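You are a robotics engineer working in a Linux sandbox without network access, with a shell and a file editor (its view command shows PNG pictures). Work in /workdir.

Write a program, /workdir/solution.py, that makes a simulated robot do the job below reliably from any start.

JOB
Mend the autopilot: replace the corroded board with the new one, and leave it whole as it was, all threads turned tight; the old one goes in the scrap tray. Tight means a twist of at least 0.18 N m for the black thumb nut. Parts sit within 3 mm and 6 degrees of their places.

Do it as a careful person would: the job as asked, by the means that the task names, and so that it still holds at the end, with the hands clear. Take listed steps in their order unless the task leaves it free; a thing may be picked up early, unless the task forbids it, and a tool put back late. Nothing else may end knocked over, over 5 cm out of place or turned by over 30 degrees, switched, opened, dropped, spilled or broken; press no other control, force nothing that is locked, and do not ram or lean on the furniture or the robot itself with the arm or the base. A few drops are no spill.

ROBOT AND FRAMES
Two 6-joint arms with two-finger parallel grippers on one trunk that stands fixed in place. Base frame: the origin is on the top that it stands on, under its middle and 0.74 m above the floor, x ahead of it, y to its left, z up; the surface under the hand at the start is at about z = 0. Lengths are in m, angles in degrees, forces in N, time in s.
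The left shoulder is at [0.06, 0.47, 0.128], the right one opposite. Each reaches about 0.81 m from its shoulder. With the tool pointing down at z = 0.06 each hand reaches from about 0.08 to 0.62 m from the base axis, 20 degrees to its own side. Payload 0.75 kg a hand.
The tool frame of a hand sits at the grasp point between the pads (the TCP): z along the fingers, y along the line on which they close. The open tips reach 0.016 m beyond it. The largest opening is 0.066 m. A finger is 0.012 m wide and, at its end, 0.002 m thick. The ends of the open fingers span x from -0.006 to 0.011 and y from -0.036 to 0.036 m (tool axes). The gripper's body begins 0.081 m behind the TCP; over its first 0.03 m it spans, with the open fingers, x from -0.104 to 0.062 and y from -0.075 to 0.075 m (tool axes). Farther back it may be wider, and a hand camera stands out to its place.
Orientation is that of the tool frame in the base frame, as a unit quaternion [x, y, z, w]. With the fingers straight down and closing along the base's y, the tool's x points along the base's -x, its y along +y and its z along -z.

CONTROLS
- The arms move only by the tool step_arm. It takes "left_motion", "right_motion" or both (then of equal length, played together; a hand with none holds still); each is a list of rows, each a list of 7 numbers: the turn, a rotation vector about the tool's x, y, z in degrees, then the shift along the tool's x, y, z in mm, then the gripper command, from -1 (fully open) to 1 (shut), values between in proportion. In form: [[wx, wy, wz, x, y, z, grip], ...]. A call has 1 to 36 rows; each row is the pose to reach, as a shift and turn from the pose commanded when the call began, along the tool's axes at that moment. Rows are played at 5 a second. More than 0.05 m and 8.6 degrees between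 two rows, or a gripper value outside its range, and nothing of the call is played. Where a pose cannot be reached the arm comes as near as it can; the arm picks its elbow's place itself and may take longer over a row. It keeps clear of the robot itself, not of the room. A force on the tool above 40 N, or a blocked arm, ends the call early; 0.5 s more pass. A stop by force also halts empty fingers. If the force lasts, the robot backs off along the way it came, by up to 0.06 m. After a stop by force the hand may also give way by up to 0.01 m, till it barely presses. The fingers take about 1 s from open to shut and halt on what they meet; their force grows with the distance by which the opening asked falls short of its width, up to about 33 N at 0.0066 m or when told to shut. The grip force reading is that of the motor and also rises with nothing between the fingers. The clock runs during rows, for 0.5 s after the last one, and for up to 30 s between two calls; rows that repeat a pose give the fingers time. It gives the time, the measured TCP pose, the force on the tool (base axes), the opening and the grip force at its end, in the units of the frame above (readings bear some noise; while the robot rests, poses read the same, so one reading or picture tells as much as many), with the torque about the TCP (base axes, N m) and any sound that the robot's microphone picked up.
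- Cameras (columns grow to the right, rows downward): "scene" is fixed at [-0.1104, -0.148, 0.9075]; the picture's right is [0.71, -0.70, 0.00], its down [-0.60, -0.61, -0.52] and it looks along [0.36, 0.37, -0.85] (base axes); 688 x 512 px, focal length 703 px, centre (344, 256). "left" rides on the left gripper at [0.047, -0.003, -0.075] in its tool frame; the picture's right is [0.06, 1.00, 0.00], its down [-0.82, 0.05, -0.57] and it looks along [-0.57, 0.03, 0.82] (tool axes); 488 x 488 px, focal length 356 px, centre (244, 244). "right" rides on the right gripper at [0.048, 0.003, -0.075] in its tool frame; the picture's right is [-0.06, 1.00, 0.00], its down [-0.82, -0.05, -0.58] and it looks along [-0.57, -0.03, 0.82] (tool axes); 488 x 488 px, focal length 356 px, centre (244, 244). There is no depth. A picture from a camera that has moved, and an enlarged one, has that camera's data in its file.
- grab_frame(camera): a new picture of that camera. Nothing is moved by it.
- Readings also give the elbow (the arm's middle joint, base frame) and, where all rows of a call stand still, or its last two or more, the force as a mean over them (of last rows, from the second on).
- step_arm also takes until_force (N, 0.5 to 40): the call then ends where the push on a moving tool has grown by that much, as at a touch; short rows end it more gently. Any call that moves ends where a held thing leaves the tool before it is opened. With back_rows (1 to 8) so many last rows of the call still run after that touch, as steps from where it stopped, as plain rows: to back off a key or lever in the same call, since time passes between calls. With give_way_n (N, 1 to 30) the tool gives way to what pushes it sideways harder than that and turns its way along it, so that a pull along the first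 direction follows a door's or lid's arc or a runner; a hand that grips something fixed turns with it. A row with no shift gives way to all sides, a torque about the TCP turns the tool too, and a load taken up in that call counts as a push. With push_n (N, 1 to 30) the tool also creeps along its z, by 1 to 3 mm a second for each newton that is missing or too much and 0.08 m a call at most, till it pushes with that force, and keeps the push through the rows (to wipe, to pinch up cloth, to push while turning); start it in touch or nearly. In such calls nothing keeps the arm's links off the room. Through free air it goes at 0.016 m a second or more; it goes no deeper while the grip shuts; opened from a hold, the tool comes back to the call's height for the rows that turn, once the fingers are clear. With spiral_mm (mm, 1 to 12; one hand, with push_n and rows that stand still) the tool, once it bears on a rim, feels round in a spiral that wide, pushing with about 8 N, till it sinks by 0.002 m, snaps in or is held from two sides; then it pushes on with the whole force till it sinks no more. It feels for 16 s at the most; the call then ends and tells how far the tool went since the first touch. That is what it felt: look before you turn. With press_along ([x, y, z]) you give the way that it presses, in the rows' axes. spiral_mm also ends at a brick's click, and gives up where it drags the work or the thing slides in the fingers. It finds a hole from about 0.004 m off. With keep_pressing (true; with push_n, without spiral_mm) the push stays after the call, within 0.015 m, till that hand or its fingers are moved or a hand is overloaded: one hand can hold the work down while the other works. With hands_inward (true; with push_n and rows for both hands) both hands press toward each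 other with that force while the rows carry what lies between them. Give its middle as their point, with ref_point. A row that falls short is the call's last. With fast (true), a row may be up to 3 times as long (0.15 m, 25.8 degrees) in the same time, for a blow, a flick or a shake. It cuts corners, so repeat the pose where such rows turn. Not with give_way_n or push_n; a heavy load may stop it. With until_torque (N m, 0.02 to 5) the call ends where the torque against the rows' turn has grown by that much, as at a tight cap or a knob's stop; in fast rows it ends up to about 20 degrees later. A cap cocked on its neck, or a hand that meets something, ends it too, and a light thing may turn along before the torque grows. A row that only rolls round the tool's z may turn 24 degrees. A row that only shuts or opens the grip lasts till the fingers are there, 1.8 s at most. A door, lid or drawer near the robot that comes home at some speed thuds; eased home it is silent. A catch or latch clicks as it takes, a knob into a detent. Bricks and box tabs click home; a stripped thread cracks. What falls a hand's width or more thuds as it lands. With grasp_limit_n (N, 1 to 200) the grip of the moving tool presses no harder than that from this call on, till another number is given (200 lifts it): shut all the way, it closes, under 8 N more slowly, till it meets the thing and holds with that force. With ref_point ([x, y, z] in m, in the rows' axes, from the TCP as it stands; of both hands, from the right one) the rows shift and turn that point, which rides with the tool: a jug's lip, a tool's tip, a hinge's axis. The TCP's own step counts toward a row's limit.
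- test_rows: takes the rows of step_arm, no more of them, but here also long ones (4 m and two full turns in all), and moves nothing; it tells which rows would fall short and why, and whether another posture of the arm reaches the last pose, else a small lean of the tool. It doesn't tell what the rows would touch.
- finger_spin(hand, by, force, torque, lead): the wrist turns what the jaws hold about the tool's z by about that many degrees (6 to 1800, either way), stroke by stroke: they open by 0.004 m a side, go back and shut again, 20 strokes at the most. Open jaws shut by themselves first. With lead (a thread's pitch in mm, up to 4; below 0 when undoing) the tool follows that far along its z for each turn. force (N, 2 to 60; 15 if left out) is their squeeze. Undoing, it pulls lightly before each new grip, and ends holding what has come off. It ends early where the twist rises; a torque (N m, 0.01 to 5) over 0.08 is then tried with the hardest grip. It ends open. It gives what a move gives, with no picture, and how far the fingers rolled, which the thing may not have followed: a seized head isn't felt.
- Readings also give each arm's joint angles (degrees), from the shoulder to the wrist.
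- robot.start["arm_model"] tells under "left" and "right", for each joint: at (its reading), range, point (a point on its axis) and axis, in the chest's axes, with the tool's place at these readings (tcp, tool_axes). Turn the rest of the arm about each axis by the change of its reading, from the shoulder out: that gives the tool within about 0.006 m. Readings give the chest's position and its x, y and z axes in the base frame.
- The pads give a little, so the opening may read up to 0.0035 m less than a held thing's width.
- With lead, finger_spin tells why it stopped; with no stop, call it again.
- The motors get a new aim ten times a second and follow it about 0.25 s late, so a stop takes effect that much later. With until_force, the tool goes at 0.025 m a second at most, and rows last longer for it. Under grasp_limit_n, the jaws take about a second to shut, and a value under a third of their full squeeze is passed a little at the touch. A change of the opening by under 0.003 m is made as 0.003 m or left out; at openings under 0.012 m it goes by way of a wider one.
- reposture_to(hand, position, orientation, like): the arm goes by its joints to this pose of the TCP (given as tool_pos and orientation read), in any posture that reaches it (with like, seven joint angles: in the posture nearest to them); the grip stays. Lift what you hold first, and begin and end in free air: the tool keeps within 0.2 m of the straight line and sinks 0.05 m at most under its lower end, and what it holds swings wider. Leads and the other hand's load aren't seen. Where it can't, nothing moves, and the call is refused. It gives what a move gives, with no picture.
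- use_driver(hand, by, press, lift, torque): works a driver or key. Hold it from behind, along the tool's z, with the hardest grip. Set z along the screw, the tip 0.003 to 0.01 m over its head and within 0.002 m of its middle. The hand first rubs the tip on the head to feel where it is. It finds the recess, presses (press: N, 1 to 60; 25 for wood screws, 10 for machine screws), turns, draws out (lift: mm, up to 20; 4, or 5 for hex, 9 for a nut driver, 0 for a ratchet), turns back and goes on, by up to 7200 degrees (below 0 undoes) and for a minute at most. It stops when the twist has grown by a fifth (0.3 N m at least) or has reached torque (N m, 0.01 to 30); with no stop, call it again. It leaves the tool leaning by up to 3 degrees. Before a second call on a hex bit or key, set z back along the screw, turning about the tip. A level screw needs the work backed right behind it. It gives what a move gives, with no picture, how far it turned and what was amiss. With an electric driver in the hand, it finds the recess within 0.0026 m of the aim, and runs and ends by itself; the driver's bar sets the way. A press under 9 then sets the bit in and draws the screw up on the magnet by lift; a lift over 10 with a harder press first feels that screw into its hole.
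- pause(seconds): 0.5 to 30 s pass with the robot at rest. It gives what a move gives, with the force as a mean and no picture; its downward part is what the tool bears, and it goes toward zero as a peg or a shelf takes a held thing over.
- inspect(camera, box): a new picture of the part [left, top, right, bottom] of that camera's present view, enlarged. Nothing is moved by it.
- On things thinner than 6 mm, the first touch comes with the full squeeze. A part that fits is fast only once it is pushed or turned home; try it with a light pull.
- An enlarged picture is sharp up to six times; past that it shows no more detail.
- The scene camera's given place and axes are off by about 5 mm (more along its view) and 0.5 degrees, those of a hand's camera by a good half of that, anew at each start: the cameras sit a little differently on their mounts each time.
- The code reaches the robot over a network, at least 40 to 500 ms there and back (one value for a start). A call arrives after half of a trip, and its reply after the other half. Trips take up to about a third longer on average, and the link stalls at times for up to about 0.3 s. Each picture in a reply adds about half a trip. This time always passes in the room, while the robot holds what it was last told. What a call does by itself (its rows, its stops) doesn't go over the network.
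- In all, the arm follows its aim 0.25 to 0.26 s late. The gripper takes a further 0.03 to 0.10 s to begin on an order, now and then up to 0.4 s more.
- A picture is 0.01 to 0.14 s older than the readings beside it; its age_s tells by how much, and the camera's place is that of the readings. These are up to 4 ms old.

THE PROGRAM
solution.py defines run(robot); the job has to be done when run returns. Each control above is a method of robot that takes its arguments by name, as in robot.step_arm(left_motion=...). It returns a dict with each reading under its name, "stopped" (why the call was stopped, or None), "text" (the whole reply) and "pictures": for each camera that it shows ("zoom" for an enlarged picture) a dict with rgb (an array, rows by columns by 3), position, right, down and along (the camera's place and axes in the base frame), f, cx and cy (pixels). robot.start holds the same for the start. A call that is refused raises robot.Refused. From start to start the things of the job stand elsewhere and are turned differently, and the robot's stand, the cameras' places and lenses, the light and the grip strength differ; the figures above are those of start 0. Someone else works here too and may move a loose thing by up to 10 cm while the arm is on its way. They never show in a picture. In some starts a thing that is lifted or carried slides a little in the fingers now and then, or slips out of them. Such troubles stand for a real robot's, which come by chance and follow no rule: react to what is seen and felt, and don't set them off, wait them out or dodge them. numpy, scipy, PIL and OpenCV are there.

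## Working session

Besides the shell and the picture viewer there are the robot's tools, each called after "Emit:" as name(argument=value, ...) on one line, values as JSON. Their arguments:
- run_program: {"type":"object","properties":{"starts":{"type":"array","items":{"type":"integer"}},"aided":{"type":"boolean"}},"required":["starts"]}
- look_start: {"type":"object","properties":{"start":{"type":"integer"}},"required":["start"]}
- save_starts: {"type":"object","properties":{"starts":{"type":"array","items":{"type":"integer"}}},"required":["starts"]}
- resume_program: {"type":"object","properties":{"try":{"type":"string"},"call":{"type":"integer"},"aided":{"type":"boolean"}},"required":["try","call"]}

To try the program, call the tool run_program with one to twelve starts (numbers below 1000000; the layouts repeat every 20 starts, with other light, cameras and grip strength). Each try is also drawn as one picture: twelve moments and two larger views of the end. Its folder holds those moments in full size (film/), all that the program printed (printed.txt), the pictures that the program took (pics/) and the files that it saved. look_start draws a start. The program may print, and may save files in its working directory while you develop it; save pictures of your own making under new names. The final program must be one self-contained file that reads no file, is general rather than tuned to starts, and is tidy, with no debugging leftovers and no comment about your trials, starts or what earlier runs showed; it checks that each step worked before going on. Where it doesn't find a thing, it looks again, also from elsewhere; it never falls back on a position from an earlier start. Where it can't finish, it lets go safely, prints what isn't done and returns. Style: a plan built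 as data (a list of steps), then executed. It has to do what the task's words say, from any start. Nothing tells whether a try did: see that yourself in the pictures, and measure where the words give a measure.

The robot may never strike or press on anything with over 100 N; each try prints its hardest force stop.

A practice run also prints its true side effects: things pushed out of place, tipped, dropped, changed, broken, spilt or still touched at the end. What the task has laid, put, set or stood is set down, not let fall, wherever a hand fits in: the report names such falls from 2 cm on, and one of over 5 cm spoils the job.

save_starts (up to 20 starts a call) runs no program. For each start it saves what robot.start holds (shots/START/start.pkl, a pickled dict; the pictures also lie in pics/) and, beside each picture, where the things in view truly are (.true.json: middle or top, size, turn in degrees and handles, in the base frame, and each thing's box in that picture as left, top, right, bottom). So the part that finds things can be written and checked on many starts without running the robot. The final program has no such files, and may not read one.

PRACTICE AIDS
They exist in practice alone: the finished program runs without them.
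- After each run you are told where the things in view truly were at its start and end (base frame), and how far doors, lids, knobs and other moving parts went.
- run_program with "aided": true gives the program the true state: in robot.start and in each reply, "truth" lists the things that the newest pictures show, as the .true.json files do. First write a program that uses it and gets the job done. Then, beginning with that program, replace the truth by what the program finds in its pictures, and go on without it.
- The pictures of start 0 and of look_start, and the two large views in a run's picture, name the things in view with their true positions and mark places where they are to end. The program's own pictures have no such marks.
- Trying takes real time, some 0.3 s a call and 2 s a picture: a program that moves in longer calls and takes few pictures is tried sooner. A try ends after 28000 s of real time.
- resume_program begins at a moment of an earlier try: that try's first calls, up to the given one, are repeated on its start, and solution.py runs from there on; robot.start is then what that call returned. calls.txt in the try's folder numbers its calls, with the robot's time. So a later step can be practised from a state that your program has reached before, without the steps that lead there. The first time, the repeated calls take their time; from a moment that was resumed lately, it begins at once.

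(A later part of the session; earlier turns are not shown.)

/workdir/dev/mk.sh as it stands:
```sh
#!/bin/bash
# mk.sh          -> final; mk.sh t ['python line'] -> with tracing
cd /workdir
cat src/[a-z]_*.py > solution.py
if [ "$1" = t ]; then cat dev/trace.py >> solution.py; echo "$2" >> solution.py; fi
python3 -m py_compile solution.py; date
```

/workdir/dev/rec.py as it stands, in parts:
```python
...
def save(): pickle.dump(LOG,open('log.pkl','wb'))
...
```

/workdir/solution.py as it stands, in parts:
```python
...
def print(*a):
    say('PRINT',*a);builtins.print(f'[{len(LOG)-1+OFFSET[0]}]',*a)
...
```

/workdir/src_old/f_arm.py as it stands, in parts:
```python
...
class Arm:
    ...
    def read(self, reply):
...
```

```bash
cd /workdir && cat src/f_arm.py
```

```text
# ---------------------------------------------------------------- an arm

WIDE_OPEN = 66.0
FINGER = np.array([(1, 1.5, 14, 2), (6.5, 1.5, 14, 2), (-1.5, 4, 4, 4), (7, 4, 4, 4),
                   (-5, 8, -12, 6.5), (8, 8, -12, 6.5), (-9, 13.5, -32, 10), (9, 13.5, -32, 10),
                   (-14, 20, -58, 15), (10, 20, -58, 15)])
PALM = np.r_[grid([-42, 0, 42], [-55, 0, 55], [-101], [21]), grid([-82], [0], [-104, -135], [26]),
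             [(47, 0, -85, 18), (0, 0, -145, 45), (0, 0, -195, 50)]]


def hand_spheres(opening):
    """Spheres (x, y, z, radius) in the tool frame that cover the hand."""
    finger = FINGER + (0, opening / 2, 0, 0)
    return np.r_[finger, finger * (1, -1, 1, 1), PALM]


def paced(steps):
    """Shares of a way, none longer than one in so many steps, with a soft start and end."""
    count = int(np.ceil(steps)) + 2
    speed = np.minimum(np.minimum(np.arange(count) + 1, count - np.arange(count)), 3)
    return (np.cumsum(speed) / speed.sum())[:, None]


class Arm:
    """One arm, moved in true poses. Its commands allow for the joints' sag and friction.

    A joint comes to rest short of its command by its slack, on the side that it came from.
    astray is how far the present command lies from the one that this model gives for the present posture.
    """

    SAG = np.array([0.0, 0.12, 0.12, 0.7, 0.7, 0.0])
    GIVE = np.array([0.25, 0.22, 0.33, 0.7, 0.7, 0.7])
    JITTER = np.array([0.07, 0.12, 0.15, 0.12, 0.18, 0.12])

    def __init__(self, robot, hand):
        self.robot, self.hand = robot, hand
        self.chain = Chain(robot.start, hand)
        self.skew = Skew(self.chain)
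        self.slack = np.array([0.3, 0.65, 0.5, 0.12, 0.12, 0.3])
        self.side, self.astray = np.zeros(6), np.zeros(6)
        self.unsure = np.array([np.diag([1.0, (0.4 * width) ** 2]) for width in self.slack])
        self.grip, self.load, self.held_width = -1.0, None, 0.0
        self.hold, self.anchor, self.jarred = np.eye(4), np.eye(4), False
        self._read(robot.start)
        view = View(robot.start["pictures"][hand])
        self.white = view.white
        self.mount, self.mount_support = inv(read_pose(robot.start, hand)) @ view.pose, 0.65
        self._measure_mount(view)

    # ---- where it is

    def _read(self, reply):
        rough = np.array(reply[self.hand + "_joint angles"])[JOINTS]
        exact = self.chain.solve(read_pose(reply, self.hand))
        self.q = exact if np.abs(exact - rough).max() < 3 else rough
        self.opening = reply[self.hand + "_opening"] * 1000
        self.twist = -float(np.array(reply[self.hand + "_torque"]) @ read_pose(reply, self.hand)[:3, 2])
        self.heard = " ".join(line for line in reply["text"].splitlines() if line.startswith("heard"))

    @property
    def payload(self):
        return self.load.mass if self.load else 0.0

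    @property
    def pose(self):
        return self.pose_at(self.q)

    @property
    def roll(self):
        """The last joint's angle about the tool's z."""
        return self.q[5] * self.chain.sense

    def pose_at(self, q):
        return nudge(self.chain.forward(q), self.skew.mean(q, self.payload))

    def joints_for(self, goal, rounds=3):
        """The joint readings at which the tool truly stands at the goal."""
        q = self.chain.solve(goal)
        for _ in range(rounds):
            q = self.chain.solve(nudge(goal, -self.skew.mean(q, self.payload)))
        return q

    def body(self, tool, q, opening):
        """The centres and radii of spheres that cover the hand and the forearm."""
        spheres = hand_spheres(opening)
        elbow, wrist = self.chain.frames(q)[1][..., 2:3, :], apply(tool, self.chain.wrist[None])
        forearm = wrist + (elbow - wrist) * np.array([[0.25], [0.5], [0.75]])
        return np.concatenate([apply(tool, spheres[:, :3]), forearm], axis=-2), np.r_[spheres[:, 3], 45, 35, 35]

    def silhouette(self):
        """All that the arm may hide from the scene camera."""
        _, joints, axes = self.chain.frames(self.q)
        hand = Shape().block(60, 135, -75, 20).block(90, 165, -125, -65).block(160, 80, -195, -70, at=(-35, 0))
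        shape = Shape().join(hand, self.pose)
        for start, end, depth in ((joints[1], joints[2], 120), (joints[2], joints[4], 80)):
            along = unit(end - start)
            link = Shape().block(depth, 80, -40, norm(end - start) + 35, at=(40 - depth / 2, 0))
            shape.join(link, pose(start, np.c_[np.cross(axes[1], along), axes[1], along]))
        return shape

    def room(self, tool, q, boxes, opening, spare=0.0):
        """The least clearance from the boxes, as a share of that wanted: little at the tips, more farther back."""
        centres, radii = self.body(tool, q, opening)
        back = 16 - apply(inv(tool), centres)[..., 2]
        return ((distances(centres, boxes) - radii) / (spare + np.clip(2 + 0.25 * back, 2, 35))).min(axis=-1)

    # ---- commands

    def _aim(self, q, side):
        """The joint command under which the arm comes to rest at q."""
        _, _, own, held = self.chain.mechanics(q)
        return q - self.SAG * own - self.GIVE * self.payload * held + side * self.slack

    @property
    def command(self):
        return self._aim(self.q, self.side) + self.astray

    def _note(self, command):
        self.astray = command - self._aim(self.q, self.side)

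    def _forget(self):
        """After a call that has changed the command in a way of its own."""
        self.astray = np.zeros(6)
        self.unsure[:, 0, 0] += 1.0

    def _adapt(self, command, moved, travelled):
        """A Kalman step per joint on the offset of the command and on the slack."""
        self._note(command)
        for j, P in enumerate(self.unsure):
            P += np.diag([0.03 ** 2 + (travelled / 120) ** 2, 0.005 ** 2 + (travelled / 4000) ** 2])
            if not moved[j] and self.astray[j] * self.side[j] <= 0:
                self.astray[j] = np.clip(self.astray[j], -2 * self.slack[j], 2 * self.slack[j])
                continue
            row = np.array([1.0, self.side[j]])
            gain = P @ row / (row @ P @ row + self.JITTER[j] ** 2)
            P -= np.outer(gain, row @ P)
            self.slack[j] = np.clip(self.slack[j] + gain[1] * self.astray[j], 0.02, 1.4)
            self.astray[j] *= 1 - gain @ row

    def _step(self, rows, **options):
        """One call of step_arm. Returns why it stopped, if it did."""
        try:
            reply = self.robot.step_arm(**{self.hand + "_motion": np.asarray(rows, float).tolist()}, **options)
        except self.robot.Refused as refusal:
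            raise Mishap(f"a move of the {self.hand} arm was refused: {refusal}") from refusal
        self._read(reply)
        if reply["stopped"]:
            self._forget()
        thing = self.load
        if thing and (self.opening < self.held_width - 4 or "left the tool" in (reply["stopped"] or "")):
            thing.lose(self.pose @ self.hold, slipped=True)
            self.carry(None)
            raise Mishap(f"the {thing.name} slipped out of the fingers")
        return reply["stopped"]

    def _play(self, joints, sides, free=True, **options):
        """Runs through joint angles, each with the sides of the slack to take up; free means in free air."""
        for first in range(0, len(joints), 32):
            part, side = joints[first:first + 32], sides[first:first + 32]
            aims, before = np.vstack([self.command, self._aim(part, side)]), self.q
            d = gap(self.chain.forward(aims[:-1]), self.chain.forward(aims[1:]))
            counts = np.maximum(norm(d[:, :3], axis=1) / 47, norm(d[:, 3:], axis=1) / 8.2).astype(int) + 1
            steps = np.vstack([np.linspace(a, b, n + 1)[1:] for a, b, n in zip(aims, aims[1:], counts)])
            steps = inv(self.chain.forward(aims[0])) @ self.chain.forward(steps)
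            stopped = self._step(np.c_[rotvec(steps), steps[:, :3, 3], np.full(len(steps), self.grip)], **options)
            if stopped:
                self.side = side[norm(part - self.q, axis=1).argmin()]
                if "until_force" not in options:
                    raise Mishap(f"the {self.hand} arm met something in its way")
                self._note(self._aim(self.q, 0))
                return stopped
            self.side = side[-1]
            if free:
                moved = self.q * self.side > (np.vstack([before, part]) * self.side).min(axis=0) + 0.05
                self._adapt(aims[-1], moved, norm(gap(self.chain.forward(before), self.chain.forward(self.q))))
            else:
                self._note(aims[-1])
        return None

    def _follow(self, joints, **options):
        """Runs through joint angles, taking up each joint's slack as it turns round."""
        joints = np.vstack([joints, joints[-1]])
        side, farthest, sides = self.side, self.q, []
        for q, ahead in zip(joints, np.vstack([joints[1:], joints[-1]])):
            turned = ((ahead - farthest) * side <= 0) & (np.abs(ahead - farthest) > 0.12)
            side = np.where(turned, np.sign(ahead - farthest), side)
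            farthest = np.where((q - farthest) * side > 0, q, farthest)
            sides.append(side)
        return self._play(joints, np.array(sides), **options)

    def work(self, rows, **options):
        """Plays rows in the tool's axes, in touch with something."""
        command, before, self.grip = self.command, self.q, rows[-1][6]
        stopped = self._step(rows, **options)
        self.side = np.where(np.abs(self.q - before) > 0.3, np.sign(self.q - before), self.side)
        if not stopped:
            self._note(self.chain.solve(self.chain.forward(command) @ pose(rows[-1][3:6], spin(rows[-1][:3]))))
        return stopped

    # ---- moves

    def reaches(self, goal):
        q = self.joints_for(goal)
        return q[2] > 18 and abs(q[5]) < 174 and q[4] < 125

    def _reachable(self, goal):
        if not self.reaches(goal):
            raise Mishap(f"the {self.hand} arm can't reach that far")
        return self.joints_for(goal)

    def glide(self, goal, pace=12.0, **options):
        """Moves along the straight line."""
        start = self.chain.forward(self.q)
        d = gap(start, self.chain.forward(self._reachable(goal)))
        shares = paced(max(norm(d[:3]) / pace, norm(d[3:]) / 5))
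        return self._follow(self.chain.solve(nudge(start, d * shares)), **options)

    def retreat(self, goal):
        """Glides toward the goal, drawing in or stopping short where the joints don't reach it."""
        for share, reach in grid([1, 0.6, 0.3], [590, 575]):
            T = self.chain.within_reach(nudge(self.pose, share * gap(self.pose, goal)), reach)
            if self.reaches(T):
                self.glide(T)
                return

    def rise(self, height):
        self.retreat(shift(z=height) @ self.pose)

    def travel(self, goal, boxes):
        """Moves by the joints, rising and drawing in as far as it takes to keep clear of the boxes."""
        end, choices = self._reachable(goal), grid([0, 50, 110, 190], [0, 50, 110, 190], [590, 460])
        vias = [self.joints_for(self.chain.within_reach(shift(z=choices[:, k]) @ T, choices[:, 2]), 1)
                for k, T in enumerate((self.pose, goal))]
        for k, own in enumerate((self.q, end)):
            vias[k][(choices[:, k] == 0) & (choices[:, 2] > 500)] = own
            beyond = np.isinf(self.chain.strain(vias[k]))
            vias[k][beyond] = own - np.outer(choices[beyond, k] / 5, (0, 1, 0, 0, 0, 0))
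        routes = np.stack(np.broadcast_arrays(self.q, *vias, end), axis=1)
        q = routes[:, :-1, None] + np.diff(routes, axis=1)[:, :, None] * np.linspace(0, 1, 20)[:, None]
        tools = self.pose_at(q)
        room = self.room(tools, q, boxes, self.opening, spare=20)
        if self.load:
            room = np.minimum(room, distances(apply(tools @ self.hold, self.load.shape.frame), boxes).min(axis=-1) / 30)
        d = gap(tools[:, :, :-1], tools[:, :, 1:])
        steps = np.maximum(norm(d[..., :3], axis=-1) / 30, norm(d[..., 3:], axis=-1) / 6.5)
        cost = np.sum((steps + 0.02) * (1 + 40 * np.maximum(1 - room[..., 1:], 0) ** 2), axis=(1, 2))
        best = np.argmin(cost + 2 * np.sum(steps.sum(axis=2) > 0, axis=1))
        if room[best].min() < min(0, room[best, 0, 0] - 0.1):
            raise Mishap(f"the {self.hand} arm finds no clear way")
        legs = zip(routes[best], routes[best, 1:], steps[best].max(axis=1) * 19)
        self._follow(np.vstack([a + (b - a) * paced(n) for a, b, n in legs if n > 0] or [end]))

    def settle(self, goal, within):
        """Comes to rest at the goal with every joint's slack taken up for a move down; it asks less with each try."""
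        q, onward = self._reachable(goal), self.joints_for(shift(z=-10) @ goal)
        side = np.where(np.abs(onward - q) > 0.12, np.sign(onward - q), np.where(self.side == 0, 1.0, self.side))
        for limit in within * 1.2 ** np.arange(7):
            miss = gap(self.pose, goal)
            if norm(miss[:2]) < limit and abs(miss[2]) < 1 + limit and norm(miss[3:]) < 0.8 * limit:
                return
            back = ((q - self.q) * side < -0.05) | (self.side != side)
            behind = np.where(back, q - 0.4 * side, self.q)
            sides = [np.where(back, -side, side)] * 2 + [side] * 4
            self._play(np.array([behind] * 3 + [(behind + q) / 2, q, q]), np.array(sides))

    def lower(self, goal, depths=(5, 11, 17)):
        """Goes down till something bears the load. Returns how far above the goal it ends."""
        self.jarred = True
        for depth in depths:
            stopped = self.glide(shift(z=-depth) @ goal, pace=5, free=False, until_force=14)
            height = self.pose[2, 3] - goal[2, 3]
            if stopped or height + depth > 2.5:
                break
        return height

    def press(self, newtons):
        """Bears straight down with about that force where the tool is; with none, no joint presses either way."""
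        side, held = self.side, self.chain.mechanics(self.q)[3]
        now = self.q + self.command - self._aim(self.q, 0)
        then = self.q + self.GIVE * held * newtons / 9.81
        self._play(now + (then - now) * np.array([[0.35], [0.7], [1], [1], [1]]), np.zeros((5, 6)), free=False)
        command, self.side = self.command, side
        self._note(command)

    def carry(self, thing, hold=np.eye(4)):
        """Notes what the hand holds from now on, and where."""
        command = self.command
        self.load, self.held_width = thing, self.opening
        self.hold, self.anchor, self.jarred = hold, hold, False
        self._note(command)

    def fingers_to(self, opening):
        if opening == 0 or abs(opening - self.opening) > 2:
            self.work([[0] * 6 + [1 - 2 * opening / WIDE_OPEN]])

    def roll_to(self, roll, rise=(0, 0, 0), **options):
        """Rolls the tool to that angle of the last joint, and shifts the command by rise, in base axes."""
        by, move = roll - self.roll, self.pose[:3, :3].T @ rise
        count = int(np.ceil(abs(by) / 23.5))
        shares = [*np.linspace(0, 1, count + 1)[1:], 1, 1]
        return self.work([[0, 0, by * share, *(move * share), self.grip] for share in shares], **options)

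    # ---- its camera

    def look(self):
        view = View(self.robot.grab_frame(camera=self.hand)["pictures"][self.hand], self.white)
        if self.mount_support < 0.8 and not self.load:
            self._measure_mount(view)
        view.pose = self.pose @ self.mount
        view.blockers = [(fingers_shape(self.opening, 0.8), inv(self.mount))]
        if self.load:
            self._measure_hold(view)
            view.blockers.append((self.load.shape, inv(self.mount) @ self.hold))
        return view

    def _measure_mount(self, view):
        """Finds by the edges of both fingers how the camera sits on the hand."""
        view.pose = self.mount
        for spread in (4.0, 8.0):
            fit = locate(view, fingers_shape(self.opening), np.eye(4), doubt(spread, 0.3, view.pose[:3, 3]))
            if fit.support > self.mount_support:
                self.mount, self.mount_support = inv(fit.pose) @ view.pose, fit.support

    def _measure_hold(self, view):
        """Finds how the load lies between the pads. It may have slid down; that it has swung needs clear signs."""
        tool, anchor = self.pose, self.anchor
        axes = np.kron(np.eye(2), tool[:3, :3])
        best, margin = Fit(tool @ self.hold, 0.4, 0.3), 0.0
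        for slide, swing in ((0.4, 0.25), (2.5, 3.0), (7.0, 10.0)):
            spread = doubt((slide, 0.4, slide), (0.7, swing, 0.7), (0, 0, 10) - anchor[:3, 3])
            fit = locate(view, self.load.shape, tool @ anchor, axes @ spread @ axes.T + doubt((0, 0, 5), 0))
            if fit.quality > best.quality + margin:
                best, self.hold = fit, inv(tool) @ fit.pose
                self.anchor = self.hold if margin else anchor
            if best.quality > (0.58 if margin else 0.7 + self.jarred):
                break
            margin = 0.02 if self.jarred else 0.1
        self.jarred = False

    def blur(self, T):
        """The covariance with which a thing at T seems out of place for want of knowing the tool's true pose."""
        L = lever(T[:3, 3] - self.pose[:3, 3])
        return L @ (2.0 * self.skew.covariance(self.q, self.payload) + doubt(1.0, 0.4)) @ L.T

    def correct(self, view, fit, T, spread):
        """Learns the tool's true pose from the fit of a thing that stands at T, within that spread."""
        tool = self.pose
        back = inv(lever(T[:3, 3] - tool[:3, 3]))
        noise = back @ (inv(fit.information / 4 + inv(doubt(30, 10))) + spread) @ back.T
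        self.skew.learn(self.q, self.payload, gap(self.chain.forward(self.q), T @ inv(fit.pose) @ tool), noise)
        view.pose, fit.pose = self.pose @ self.mount, self.pose @ inv(tool) @ fit.pose
```

```bash
cd /workdir && bash dev/mk.sh && awk 'length>120' src/*.py; python3 -m pyflakes solution.py 2>&1 | head; python3 - <<'E'
import re,collections
s=open('/workdir/solution.py').read()
names=re.findall(r'^\s*(?:def|class) (\w+)',s,re.M)+re.findall(r'^([A-Z_]+) *=',s,re.M)
c=collections.Counter(re.findall(r'\w+',s))
print([n for n in names if c[n]<2])
print([l for l in s.split('\n') if '#' in l])
print(re.findall(r'open\(|pickle|truth',s))
E
head -30 solution.py; grep -n "PRINT\|FORCED" runs/048_start27/trace.txt
```

```text
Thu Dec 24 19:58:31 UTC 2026
python3.13: No module named pyflakes
['__getitem__']
['# ---------------------------------------------------------------- geometry', '# ---------------------------------------------------------------- shapes', '# ---------------------------------------------------------------- pictures', "# Each colour's hue, how far that may be off, and its least and greatest depth.", "# ---------------------------------------------------------------- the things' shapes", "# ---------------------------------------------------------------- the arms' joints", '# ---------------------------------------------------------------- an arm', '    # ---- where it is', '    # ---- commands', '    # ---- moves', '    # ---- its camera', '# ---------------------------------------------------------------- the things on the bench', '# ---------------------------------------------------------------- the job', '    # ---- getting about', '    # ---- looking', '    # ---- choosing arm, grasp and place', '    # ---- taking and setting down', '    # ----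 threads', '    # ---- the steps of the plan', '    # ---- when something goes wrong']
[]
"""Mends the autopilot: opens it, swaps the corroded board for the new one and closes it tight.

Lengths are in mm and angles in degrees. Poses are 4 x 4 matrices, often stacks of them.
The job itself is the list PLAN at the end of the file.
"""

from functools import cached_property

import cv2
import numpy as np
from scipy.spatial.transform import Rotation


class Stuck(Exception):
    """A step can't be finished."""


class Mishap(Exception):
    """A try at a step has gone wrong; the step may be tried again."""


# ---------------------------------------------------------------- geometry

UP = np.array([0.0, 0.0, 1.0])
inv = np.linalg.inv
norm = np.linalg.norm


def unit(v):
    return np.asarray(v, float) / norm(v, axis=-1, keepdims=True)
27:[45] FORCED flip
55:[90] FORCED flip done
107:[170] PRINT   the left nut isn't where it was
```

Emit:
run_program(starts=[1422,1423,1424,1425,1426,1427,1428,1429,1430,1431,1432,1433])

```text
start 1422: the program ran to its end; ended at 1012 s after 407 calls; force stops 0; side effects: none; picture: runs/049_start1422/film.png
truly, at the start (base frame, m): autopilot cover middle [0.36, 0.0, 0.07], turned -90.0 degrees; new board middle [0.339, -0.262, 0.038], turned -82.0 degrees; black thumb nut middle [0.36, 0.076, 0.112], turned -90.0 degrees; black thumb nut middle [0.36, -0.076, 0.112], turned -90.0 degrees; scrap tray top [0.38, 0.313, 0.004], turned -67.0 degrees; board stand middle [0.339, -0.262, 0.008], turned -82.0 degrees; scrap tray middle [0.38, 0.313, 0.018], turned -67.0 degrees; leaflet middle [0.666, 0.103, 0.133], turned -97.0 degrees
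truly, at the end (base frame, m): autopilot cover middle [0.361, -0.001, 0.07], turned -90.0 degrees; black thumb nut middle [0.36, 0.076, 0.112], turned -98.0 degrees; black thumb nut middle [0.36, -0.076, 0.112], turned -21.0 degrees; corroded board middle [0.385, 0.314, 0.037], turned -67.0 degrees; scrap tray top [0.381, 0.313, 0.004], turned -67.0 degrees; scrap tray middle [0.381, 0.313, 0.018], turned -67.0 degrees; board stand middle [0.338, -0.262, 0.008], turned -82.0 degrees
find the things
undo the left nut
lay the left nut aside
undo the right nut
lay the right nut aside
lift off the cover
lift off the bar
pick out the corroded board
put the corroded board in the tray
see which way round the new board stands
plug in the new board
put the bar back
put the cover back
screw the right nut on tight
screw the left nut on tight
  the left nut isn't where it was
take the hands clear
The autopilot is mended.

start 1423: the program ran to its end; ended at 877 s after 361 calls; force stops 0; side effects: none; picture: runs/049_start1423/film.png
truly, at the start (base frame, m): autopilot cover middle [0.31, 0.0, 0.07], turned -90.0 degrees; new board middle [0.175, -0.212, 0.038], turned -115.0 degrees; black thumb nut middle [0.31, 0.076, 0.112], turned -90.0 degrees; black thumb nut middle [0.31, -0.076, 0.112], turned -90.0 degrees; scrap tray top [0.153, 0.261, 0.004], turned -97.0 degrees; board stand middle [0.175, -0.212, 0.008], turned -115.0 degrees; leaflet middle [0.572, -0.05, 0.133], turned -89.0 degrees; scrap tray middle [0.153, 0.261, 0.018], turned -97.0 degrees
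truly, at the end (base frame, m): autopilot cover middle [0.31, -0.001, 0.07], turned -90.0 degrees; black thumb nut middle [0.31, 0.076, 0.112], turned -108.0 degrees; black thumb nut middle [0.31, -0.076, 0.112], turned -83.0 degrees; corroded board middle [0.152, 0.259, 0.037], turned 128.0 degrees; scrap tray top [0.153, 0.261, 0.004], turned -97.0 degrees; scrap tray middle [0.153, 0.261, 0.018], turned -97.0 degrees; board stand middle [0.175, -0.212, 0.008], turned -115.0 degrees
find the things
undo the left nut
lay the left nut aside
undo the right nut
lay the right nut aside
lift off the cover
lift off the bar
pick out the corroded board
put the corroded board in the tray
see which way round the new board stands
plug in the new board
put the bar back
put the cover back
  the cover isn't where it was
screw the right nut on tight
screw the left nut on tight
take the hands clear
The autopilot is mended.

start 1424: the program ran to its end; ended at 890 s after 392 calls; force stops 0; side effects: none; picture: runs/049_start1424/film.png
truly, at the start (base frame, m): autopilot cover middle [0.36, 0.05, 0.07], turned -90.0 degrees; new board middle [0.288, -0.207, 0.038], turned -73.0 degrees; black thumb nut middle [0.36, 0.126, 0.112], turned -90.0 degrees; black thumb nut middle [0.36, -0.026, 0.112], turned -90.0 degrees; scrap tray top [0.247, 0.332, 0.004], turned -119.0 degrees; scrap tray middle [0.247, 0.332, 0.018], turned -119.0 degrees; board stand middle [0.288, -0.207, 0.008], turned -73.0 degrees; leaflet middle [0.587, 0.12, 0.133], turned -103.0 degrees
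truly, at the end (base frame, m): autopilot cover middle [0.36, 0.05, 0.07], turned -90.0 degrees; black thumb nut middle [0.36, 0.126, 0.112], turned -31.0 degrees; black thumb nut middle [0.36, -0.026, 0.112], turned -24.0 degrees; corroded board middle [0.246, 0.331, 0.037], turned -45.0 degrees; scrap tray top [0.247, 0.332, 0.004], turned -119.0 degrees; scrap tray middle [0.247, 0.332, 0.018], turned -119.0 degrees; board stand middle [0.288, -0.207, 0.008], turned -73.0 degrees
find the things
undo the left nut
lay the left nut aside
undo the right nut
lay the right nut aside
lift off the cover
lift off the bar
pick out the corroded board
put the corroded board in the tray
see which way round the new board stands
plug in the new board
put the bar back
put the cover back
screw the right nut on tight
screw the left nut on tight
take the hands clear
The autopilot is mended.

start 1425: the program ran to its end; ended at 797 s after 343 calls; force stops 0; side effects: none; picture: runs/049_start1425/film.png
truly, at the start (base frame, m): autopilot cover middle [0.36, 0.15, 0.07], turned -90.0 degrees; new board middle [0.271, -0.071, 0.038], turned -75.0 degrees; black thumb nut middle [0.36, 0.226, 0.112], turned -90.0 degrees; black thumb nut middle [0.36, 0.074, 0.112], turned -90.0 degrees; scrap tray top [0.253, 0.368, 0.004], turned -116.0 degrees; scrap tray middle [0.253, 0.368, 0.018], turned -116.0 degrees
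truly, at the end (base frame, m): autopilot cover middle [0.359, 0.151, 0.07], turned -90.0 degrees; black thumb nut middle [0.36, 0.226, 0.112], turned -29.0 degrees; black thumb nut middle [0.36, 0.074, 0.112], turned 169.0 degrees; corroded board middle [0.254, 0.368, 0.037], turned 170.0 degrees; scrap tray top [0.253, 0.368, 0.004], turned -116.0 degrees; scrap tray middle [0.253, 0.368, 0.018], turned -116.0 degrees; board stand middle [0.271, -0.071, 0.008], turned -75.0 degrees
find the things
undo the left nut
lay the left nut aside
undo the right nut
lay the right nut aside
lift off the cover
lift off the bar
pick out the corroded board
put the corroded board in the tray
see which way round the new board stands
plug in the new board
put the bar back
put the cover back
screw the right nut on tight
screw the left nut on tight
take the hands clear
The autopilot is mended.

start 1426: the program ran to its end; ended at 993 s after 388 calls; force stops 0; side effects: none; picture: runs/049_start1426/film.png
truly, at the start (base frame, m): autopilot cover middle [0.31, 0.0, 0.07], turned -90.0 degrees; new board middle [0.238, -0.186, 0.038], turned -120.0 degrees; black thumb nut middle [0.31, 0.076, 0.112], turned -90.0 degrees; black thumb nut middle [0.31, -0.076, 0.112], turned -90.0 degrees; scrap tray top [0.215, 0.227, 0.004], turned -79.0 degrees; board stand middle [0.238, -0.186, 0.008], turned -120.0 degrees; scrap tray middle [0.215, 0.227, 0.018], turned -79.0 degrees; leaflet middle [0.584, -0.098, 0.133], turned -95.0 degrees
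truly, at the end (base frame, m): autopilot cover middle [0.311, -0.001, 0.07], turned -90.0 degrees; black thumb nut middle [0.31, 0.076, 0.112], turned 49.0 degrees; black thumb nut middle [0.31, -0.076, 0.112], turned 14.0 degrees; corroded board middle [0.215, 0.226, 0.037], turned 146.0 degrees; scrap tray top [0.215, 0.226, 0.004], turned -79.0 degrees; scrap tray middle [0.215, 0.226, 0.018], turned -79.0 degrees; board stand middle [0.238, -0.185, 0.008], turned -120.0 degrees
find the things
undo the left nut
lay the left nut aside
undo the right nut
lay the right nut aside
lift off the cover
lift off the bar
pick out the corroded board
put the corroded board in the tray
see which way round the new board stands
plug in the new board
put the bar back
put the cover back
screw the right nut on tight
screw the left nut on tight
  the left nut isn't where it was
take the hands clear
The autopilot is mended.

start 1427: the program ran to its end; ended at 874 s after 359 calls; force stops 0; side effects: none; picture: runs/049_start1427/film.png
truly, at the start (base frame, m): autopilot cover middle [0.21, -0.1, 0.07], turned -90.0 degrees; new board middle [0.05, -0.274, 0.038], turned -83.0 degrees; black thumb nut middle [0.21, -0.024, 0.112], turned -90.0 degrees; black thumb nut middle [0.21, -0.176, 0.112], turned -90.0 degrees; scrap tray top [0.187, 0.279, 0.004], turned -102.0 degrees; scrap tray middle [0.187, 0.279, 0.018], turned -102.0 degrees; leaflet middle [0.472, -0.099, 0.133], turned -78.0 degrees
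truly, at the end (base frame, m): autopilot cover middle [0.21, -0.101, 0.07], turned -90.0 degrees; black thumb nut middle [0.21, -0.024, 0.112], turned 152.0 degrees; black thumb nut middle [0.21, -0.176, 0.112], turned -44.0 degrees; corroded board middle [0.186, 0.277, 0.037], turned -72.0 degrees; scrap tray top [0.187, 0.279, 0.004], turned -102.0 degrees; scrap tray middle [0.187, 0.279, 0.018], turned -102.0 degrees; board stand middle [0.051, -0.275, 0.008], turned -84.0 degrees; leaflet middle [0.472, -0.099, 0.133], turned -78.0 degrees
find the things
undo the left nut
lay the left nut aside
undo the right nut
lay the right nut aside
lift off the cover
lift off the bar
pick out the corroded board
put the corroded board in the tray
see which way round the new board stands
plug in the new board
put the bar back
put the cover back
screw the right nut on tight
screw the left nut on tight
take the hands clear
The autopilot is mended.

start 1428: the program ran to its end; ended at 822 s after 346 calls; force stops 0; side effects: none; picture: runs/049_start1428/film.png
truly, at the start (base frame, m): autopilot cover middle [0.31, 0.0, 0.07], turned -90.0 degrees; new board middle [0.155, -0.147, 0.038], turned -71.0 degrees; black thumb nut middle [0.31, 0.076, 0.112], turned -90.0 degrees; black thumb nut middle [0.31, -0.076, 0.112], turned -90.0 degrees; scrap tray top [0.097, 0.251, 0.004], turned -95.0 degrees; board stand middle [0.155, -0.147, 0.008], turned -71.0 degrees; leaflet middle [0.583, 0.085, 0.133], turned -96.0 degrees; scrap tray middle [0.097, 0.251, 0.018], turned -95.0 degrees
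truly, at the end (base frame, m): autopilot cover middle [0.31, 0.0, 0.07], turned -90.0 degrees; black thumb nut middle [0.31, 0.076, 0.112], turned -74.0 degrees; black thumb nut middle [0.31, -0.076, 0.112], turned -50.0 degrees; corroded board middle [0.095, 0.251, 0.037], turned 115.0 degrees; scrap tray top [0.097, 0.251, 0.004], turned -95.0 degrees; scrap tray middle [0.097, 0.251, 0.018], turned -95.0 degrees; board stand middle [0.155, -0.147, 0.008], turned -71.0 degrees
find the things
undo the left nut
lay the left nut aside
undo the right nut
lay the right nut aside
lift off the cover
lift off the bar
pick out the corroded board
put the corroded board in the tray
see which way round the new board stands
plug in the new board
put the bar back
put the cover back
screw the right nut on tight
screw the left nut on tight
take the hands clear
The autopilot is mended.

start 1429: the program ran to its end; ended at 879 s after 350 calls; force stops 0; side effects: none; picture: runs/049_start1429/film.png
truly, at the start (base frame, m): autopilot cover middle [0.31, 0.0, 0.07], turned -90.0 degrees; new board middle [0.306, -0.288, 0.038], turned -122.0 degrees; black thumb nut middle [0.31, 0.076, 0.112], turned -90.0 degrees; black thumb nut middle [0.31, -0.076, 0.112], turned -90.0 degrees; scrap tray top [0.279, 0.352, 0.004], turned -111.0 degrees; leaflet middle [0.569, 0.095, 0.133], turned -97.0 degrees; board stand middle [0.306, -0.288, 0.008], turned -122.0 degrees; scrap tray middle [0.279, 0.352, 0.018], turned -111.0 degrees
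truly, at the end (base frame, m): autopilot cover middle [0.31, 0.0, 0.07], turned -90.0 degrees; black thumb nut middle [0.31, 0.076, 0.112], turned -51.0 degrees; black thumb nut middle [0.31, -0.076, 0.112], turned -54.0 degrees; corroded board middle [0.278, 0.351, 0.037], turned -51.0 degrees; scrap tray top [0.279, 0.352, 0.004], turned -111.0 degrees; scrap tray middle [0.279, 0.352, 0.018], turned -111.0 degrees; board stand middle [0.306, -0.287, 0.008], turned -122.0 degrees
find the things
undo the left nut
lay the left nut aside
undo the right nut
lay the right nut aside
lift off the cover
lift off the bar
pick out the corroded board
put the corroded board in the tray
see which way round the new board stands
plug in the new board
put the bar back
put the cover back
screw the right nut on tight
screw the left nut on tight
take the hands clear
The autopilot is mended.

start 1430: the program ran to its end; ended at 1066 s after 428 calls; force stops 0; side effects: none; picture: runs/049_start1430/film.png
truly, at the start (base frame, m): autopilot cover middle [0.36, 0.0, 0.07], turned -90.0 degrees; new board middle [0.32, -0.209, 0.038], turned -122.0 degrees; black thumb nut middle [0.36, 0.076, 0.112], turned -90.0 degrees; black thumb nut middle [0.36, -0.076, 0.112], turned -90.0 degrees; scrap tray top [0.337, 0.383, 0.004], turned -103.0 degrees; board stand middle [0.32, -0.209, 0.008], turned -122.0 degrees; leaflet middle [0.538, -0.008, 0.133], turned -95.0 degrees; scrap tray middle [0.337, 0.383, 0.018], turned -103.0 degrees
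truly, at the end (base frame, m): autopilot cover middle [0.359, 0.0, 0.07], turned -90.0 degrees; black thumb nut middle [0.36, 0.076, 0.112], turned -37.0 degrees; black thumb nut middle [0.36, -0.076, 0.112], turned -24.0 degrees; corroded board middle [0.338, 0.384, 0.037], turned -162.0 degrees; scrap tray top [0.338, 0.383, 0.004], turned -103.0 degrees; scrap tray middle [0.338, 0.383, 0.018], turned -103.0 degrees; board stand middle [0.32, -0.209, 0.008], turned -122.0 degrees
find the things
undo the left nut
lay the left nut aside
undo the right nut
lay the right nut aside
lift off the cover
lift off the bar
pick out the corroded board
put the corroded board in the tray
see which way round the new board stands
plug in the new board
  the new board won't go down into its place
put the bar back
put the cover back
screw the right nut on tight
screw the left nut on tight
take the hands clear
The autopilot is mended.

start 1431: the program ran to its end; ended at 927 s after 347 calls; force stops 0; side effects: none; picture: runs/049_start1431/film.png
truly, at the start (base frame, m): autopilot cover middle [0.26, -0.05, 0.07], turned -90.0 degrees; new board middle [0.166, -0.295, 0.038], turned -53.0 degrees; black thumb nut middle [0.26, 0.026, 0.112], turned -90.0 degrees; black thumb nut middle [0.26, -0.126, 0.112], turned -90.0 degrees; scrap tray top [0.259, 0.256, 0.004], turned -110.0 degrees; leaflet middle [0.53, 0.078, 0.133], turned -109.0 degrees; scrap tray middle [0.259, 0.256, 0.018], turned -110.0 degrees; board stand middle [0.166, -0.295, 0.008], turned -53.0 degrees
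truly, at the end (base frame, m): autopilot cover middle [0.26, -0.049, 0.07], turned -90.0 degrees; black thumb nut middle [0.26, 0.026, 0.112], turned -51.0 degrees; black thumb nut middle [0.26, -0.126, 0.112], turned 10.0 degrees; corroded board middle [0.26, 0.252, 0.037], turned 176.0 degrees; scrap tray top [0.259, 0.255, 0.004], turned -110.0 degrees; scrap tray middle [0.259, 0.255, 0.018], turned -110.0 degrees; board stand middle [0.166, -0.296, 0.008], turned -53.0 degrees
find the things
undo the left nut
lay the left nut aside
undo the right nut
lay the right nut aside
lift off the cover
lift off the bar
pick out the corroded board
put the corroded board in the tray
see which way round the new board stands
plug in the new board
put the bar back
put the cover back
screw the right nut on tight
screw the left nut on tight
take the hands clear
The autopilot is mended.

start 1432: the program ran to its end; ended at 937 s after 358 calls; force stops 0; side effects: none; picture: runs/049_start1432/film.png
truly, at the start (base frame, m): autopilot cover middle [0.31, 0.0, 0.07], turned -90.0 degrees; new board middle [0.148, -0.216, 0.038], turned -96.0 degrees; black thumb nut middle [0.31, 0.076, 0.112], turned -90.0 degrees; black thumb nut middle [0.31, -0.076, 0.112], turned -90.0 degrees; scrap tray top [0.22, 0.231, 0.004], turned -92.0 degrees; scrap tray middle [0.22, 0.231, 0.018], turned -92.0 degrees; board stand middle [0.148, -0.216, 0.008], turned -96.0 degrees; leaflet middle [0.555, -0.021, 0.133], turned -110.0 degrees
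truly, at the end (base frame, m): autopilot cover middle [0.311, 0.0, 0.07], turned -90.0 degrees; black thumb nut middle [0.31, 0.076, 0.112], turned -99.0 degrees; black thumb nut middle [0.31, -0.076, 0.112], turned 164.0 degrees; corroded board middle [0.219, 0.228, 0.037], turned -92.0 degrees; scrap tray top [0.221, 0.23, 0.004], turned -92.0 degrees; scrap tray middle [0.221, 0.23, 0.018], turned -92.0 degrees; board stand middle [0.148, -0.216, 0.008], turned -96.0 degrees
find the things
undo the left nut
lay the left nut aside
undo the right nut
lay the right nut aside
lift off the cover
lift off the bar
pick out the corroded board
put the corroded board in the tray
see which way round the new board stands
plug in the new board
put the bar back
put the cover back
screw the right nut on tight
screw the left nut on tight
take the hands clear
The autopilot is mended.

start 1433: the program ran to its end; ended at 872 s after 365 calls; force stops 0; side effects: none; picture: runs/049_start1433/film.png
truly, at the start (base frame, m): autopilot cover middle [0.36, 0.0, 0.07], turned -90.0 degrees; new board middle [0.198, -0.177, 0.038], turned -72.0 degrees; black thumb nut middle [0.36, 0.076, 0.112], turned -90.0 degrees; black thumb nut middle [0.36, -0.076, 0.112], turned -90.0 degrees; scrap tray top [0.162, 0.209, 0.004], turned -102.0 degrees; board stand middle [0.198, -0.177, 0.008], turned -72.0 degrees; scrap tray middle [0.162, 0.209, 0.018], turned -102.0 degrees; leaflet middle [0.6, -0.137, 0.133], turned -107.0 degrees
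truly, at the end (base frame, m): autopilot cover middle [0.36, -0.001, 0.07], turned -90.0 degrees; black thumb nut middle [0.36, 0.076, 0.112], turned -38.0 degrees; black thumb nut middle [0.36, -0.076, 0.112], turned 67.0 degrees; corroded board middle [0.164, 0.206, 0.037], turned -102.0 degrees; scrap tray top [0.162, 0.208, 0.004], turned -102.0 degrees; scrap tray middle [0.162, 0.208, 0.018], turned -102.0 degrees; board stand middle [0.198, -0.177, 0.008], turned -72.0 degrees
find the things
undo the left nut
lay the left nut aside
undo the right nut
lay the right nut aside
lift off the cover
lift off the bar
pick out the corroded board
put the corroded board in the tray
see which way round the new board stands
plug in the new board
put the bar back
put the cover back
screw the right nut on tight
screw the left nut on tight
take the hands clear
The autopilot is mended.
```

View /workdir/runs/049_start1430/film.png

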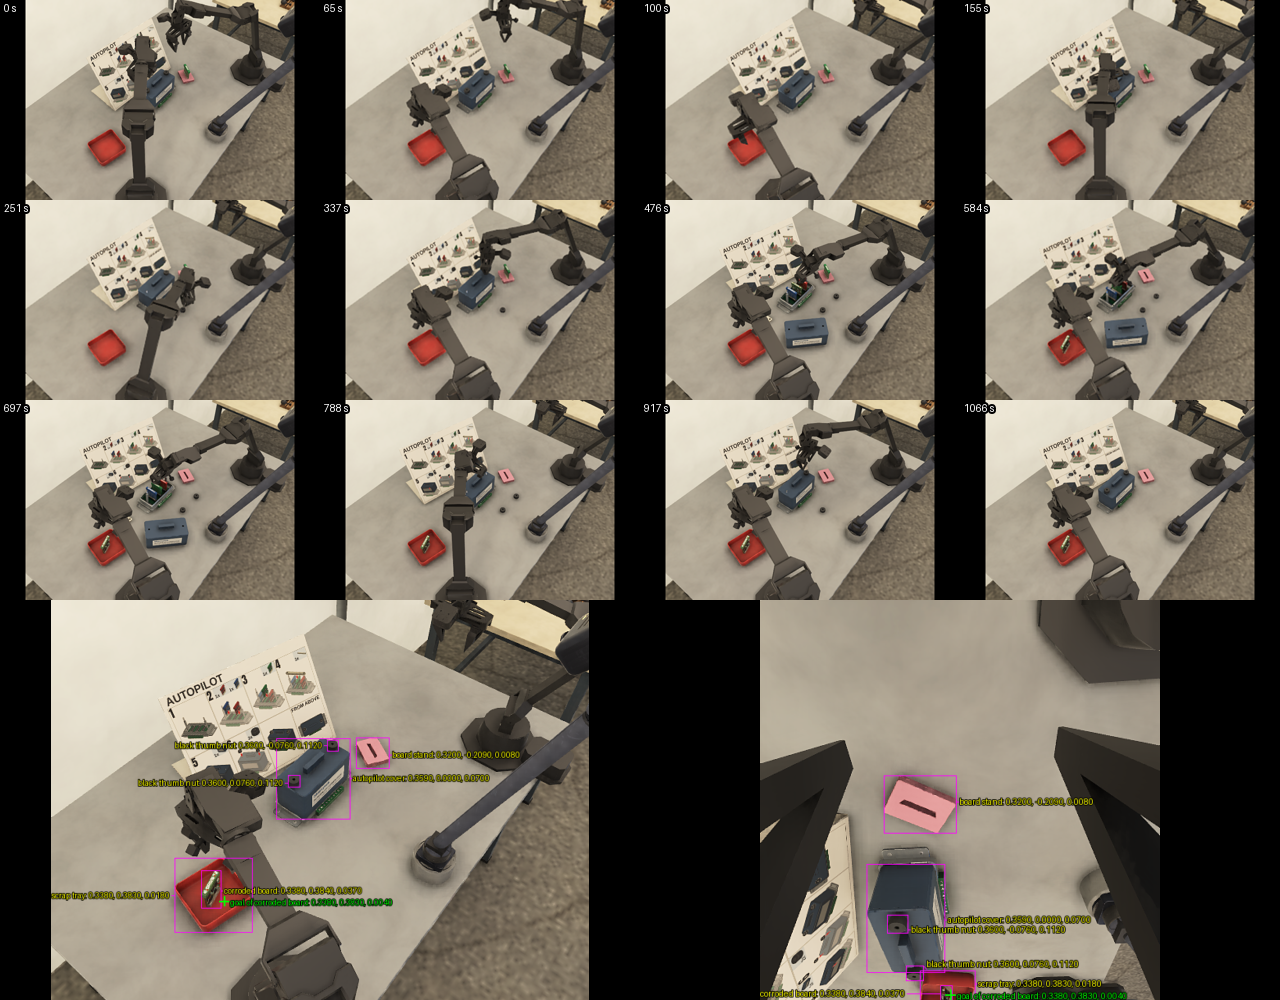

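```bash
cd /workdir; ls runs/049_start1430 runs/049_start1430/pics | head -130 | tr '\n' ' '; echo; grep -n "snap\|click\|thud\|crack" runs/049_start14*/calls.txt | cut -c1-200 | head -40; sed -n 1,12p runs/049_start1430/calls.txt | cut -c1-200
```

```text
runs/049_start1430: calls.txt film film.png pics printed.txt solution.py  runs/049_start1430/pics: 000_left.json 000_left.png 000_right.json 000_right.png 000_scene.json 000_scene.png 005_scene.json 005_scene.png 008_right.json 008_right.png 012_left.json 012_left.png 017_right.json 017_right.png 022_left.json 022_left.png 028_right.json 028_right.png 033_left.json 033_left.png 037_right.json 037_right.png 041_left.json 041_left.png 044_scene.json 044_scene.png 045_left.json 045_left.png 046_right.json 046_right.png 047_scene.json 047_scene.png 049_left.json 049_left.png 053_left.json 053_left.png 101_left.json 101_left.png 108_left.json 108_left.png 109_scene.json 109_scene.png 113_right.json 113_right.png 116_right.json 116_right.png 156_right.json 156_right.png 162_right.json 162_right.png 163_scene.json 163_scene.png 166_left.json 166_left.png 169_left.json 169_left.png 175_left.json 175_left.png 182_left.json 182_left.png 183_scene.json 183_scene.png 185_left.json 185_left.png 188_left.json 188_left.png 196_left.json 196_left.png 202_left.json 202_left.png 203_scene.json 203_scene.png 206_right.json 206_right.png 207_scene.json 207_scene.png 210_left.json 210_left.png 213_left.json 213_left.png 222_left.json 222_left.png 228_left.json 228_left.png 231_left.json 231_left.png 232_scene.json 232_scene.png 235_right.json 235_right.png 236_scene.json 236_scene.png 237_right.json 237_right.png 240_right.json 240_right.png 246_right.json 246_right.png 248_right.json 248_right.png 256_right.json 256_right.png 262_right.json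 262_right.png 269_right.json 269_right.png 277_right.json 277_right.png 284_right.json 284_right.png 290_right.json 290_right.png 295_right.json 295_right.png 301_right.json 301_right.png 303_right.json 303_right.png 314_right.json 314_right.png 315_scene.json 
1 23.9 s step_arm
2 29.7 s step_arm
3 29.9 s grab_frame
4 38.7 s step_arm
5 38.9 s grab_frame
6 47.2 s step_arm
7 52.1 s step_arm
8 52.3 s grab_frame
9 59.9 s step_arm
10 64.9 s step_arm
11 65.1 s grab_frame
12 71.1 s step_arm
```

```bash
cd /workdir && python3 - <<'E'
from PIL import Image,ImageDraw
ns=[240,246,248,256,262,269,277,284,290,295,301,303,314]
ims=[]
for n in ns:
    im=Image.open(f'runs/049_start1430/pics/{n}_right.png').convert('RGB');ImageDraw.Draw(im).text((5,5),str(n),fill=(255,255,0));ims.append(im)
W=Image.new('RGB',(488*4,488*3))
for i,im in enumerate([ims[k] for k in (0,1,2,3,4,5,6,8,9,10,11,12)]): W.paste(im,(488*(i%4),488*(i//4)))
W.save('/tmp/m.png')
E
sed -n 236,316p runs/049_start1430/calls.txt | tr '\n' ';'
```

```text
236 630.1 s step_arm;237 630.2 s grab_frame;238 633.6 s step_arm;239 635.5 s step_arm;240 637.4 s step_arm;241 639.3 s step_arm;242 641.5 s step_arm;243 643.2 s step_arm;244 643.3 s grab_frame;245 646.8 s step_arm;246 648.6 s step_arm;247 650.8 s step_arm;248 652.5 s step_arm;249 652.6 s grab_frame;250 656.2 s step_arm;251 658.1 s step_arm;252 660.2 s step_arm;253 661.9 s step_arm;254 662.0 s grab_frame;255 665.4 s step_arm;256 667.3 s step_arm;257 669.2 s step_arm;258 671.7 s step_arm;259 674.2 s step_arm;260 674.4 s grab_frame;261 677.9 s step_arm;262 678.1 s grab_frame;263 681.4 s step_arm;264 683.3 s step_arm;265 685.4 s step_arm;266 687.0 s step_arm;267 688.7 s step_arm;268 690.4 s step_arm;269 691.7 s step_arm;270 694.2 s step_arm;271 695.5 s step_arm;272 695.7 s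 grab_frame;273 696.6 s grab_frame;274 703.8 s step_arm;275 709.9 s step_arm;276 710.1 s grab_frame;277 711.8 s step_arm;278 714.4 s step_arm;279 714.6 s grab_frame;280 717.1 s step_arm;281 718.2 s step_arm;282 720.5 s step_arm;283 727.2 s step_arm;284 727.4 s grab_frame;285 730.0 s step_arm;286 730.1 s grab_frame;287 732.7 s step_arm;288 735.6 s step_arm;289 737.3 s step_arm;290 738.4 s step_arm;291 740.7 s step_arm;292 742.2 s step_arm;293 742.4 s grab_frame;294 743.4 s grab_frame;295 748.5 s step_arm;296 748.7 s grab_frame;297 750.6 s step_arm;298 753.1 s step_arm;299 753.3 s grab_frame;300 756.4 s step_arm;301 757.7 s step_arm;302 760.2 s step_arm;303 766.1 s step_arm;304 766.3 s grab_frame;305 770.3 s step_arm;306 772.2 s step_arm;307 778.8 s step_arm;308 780.5 s step_arm;309 781.7 s step_arm;310 784.0 s step_arm;311 785.3 s step_arm;312 785.5 s grab_frame;313 787.6 s grab_frame;314 794.0 s step_arm;315 799.9 s step_arm;316 800.0 s grab_frame;
```

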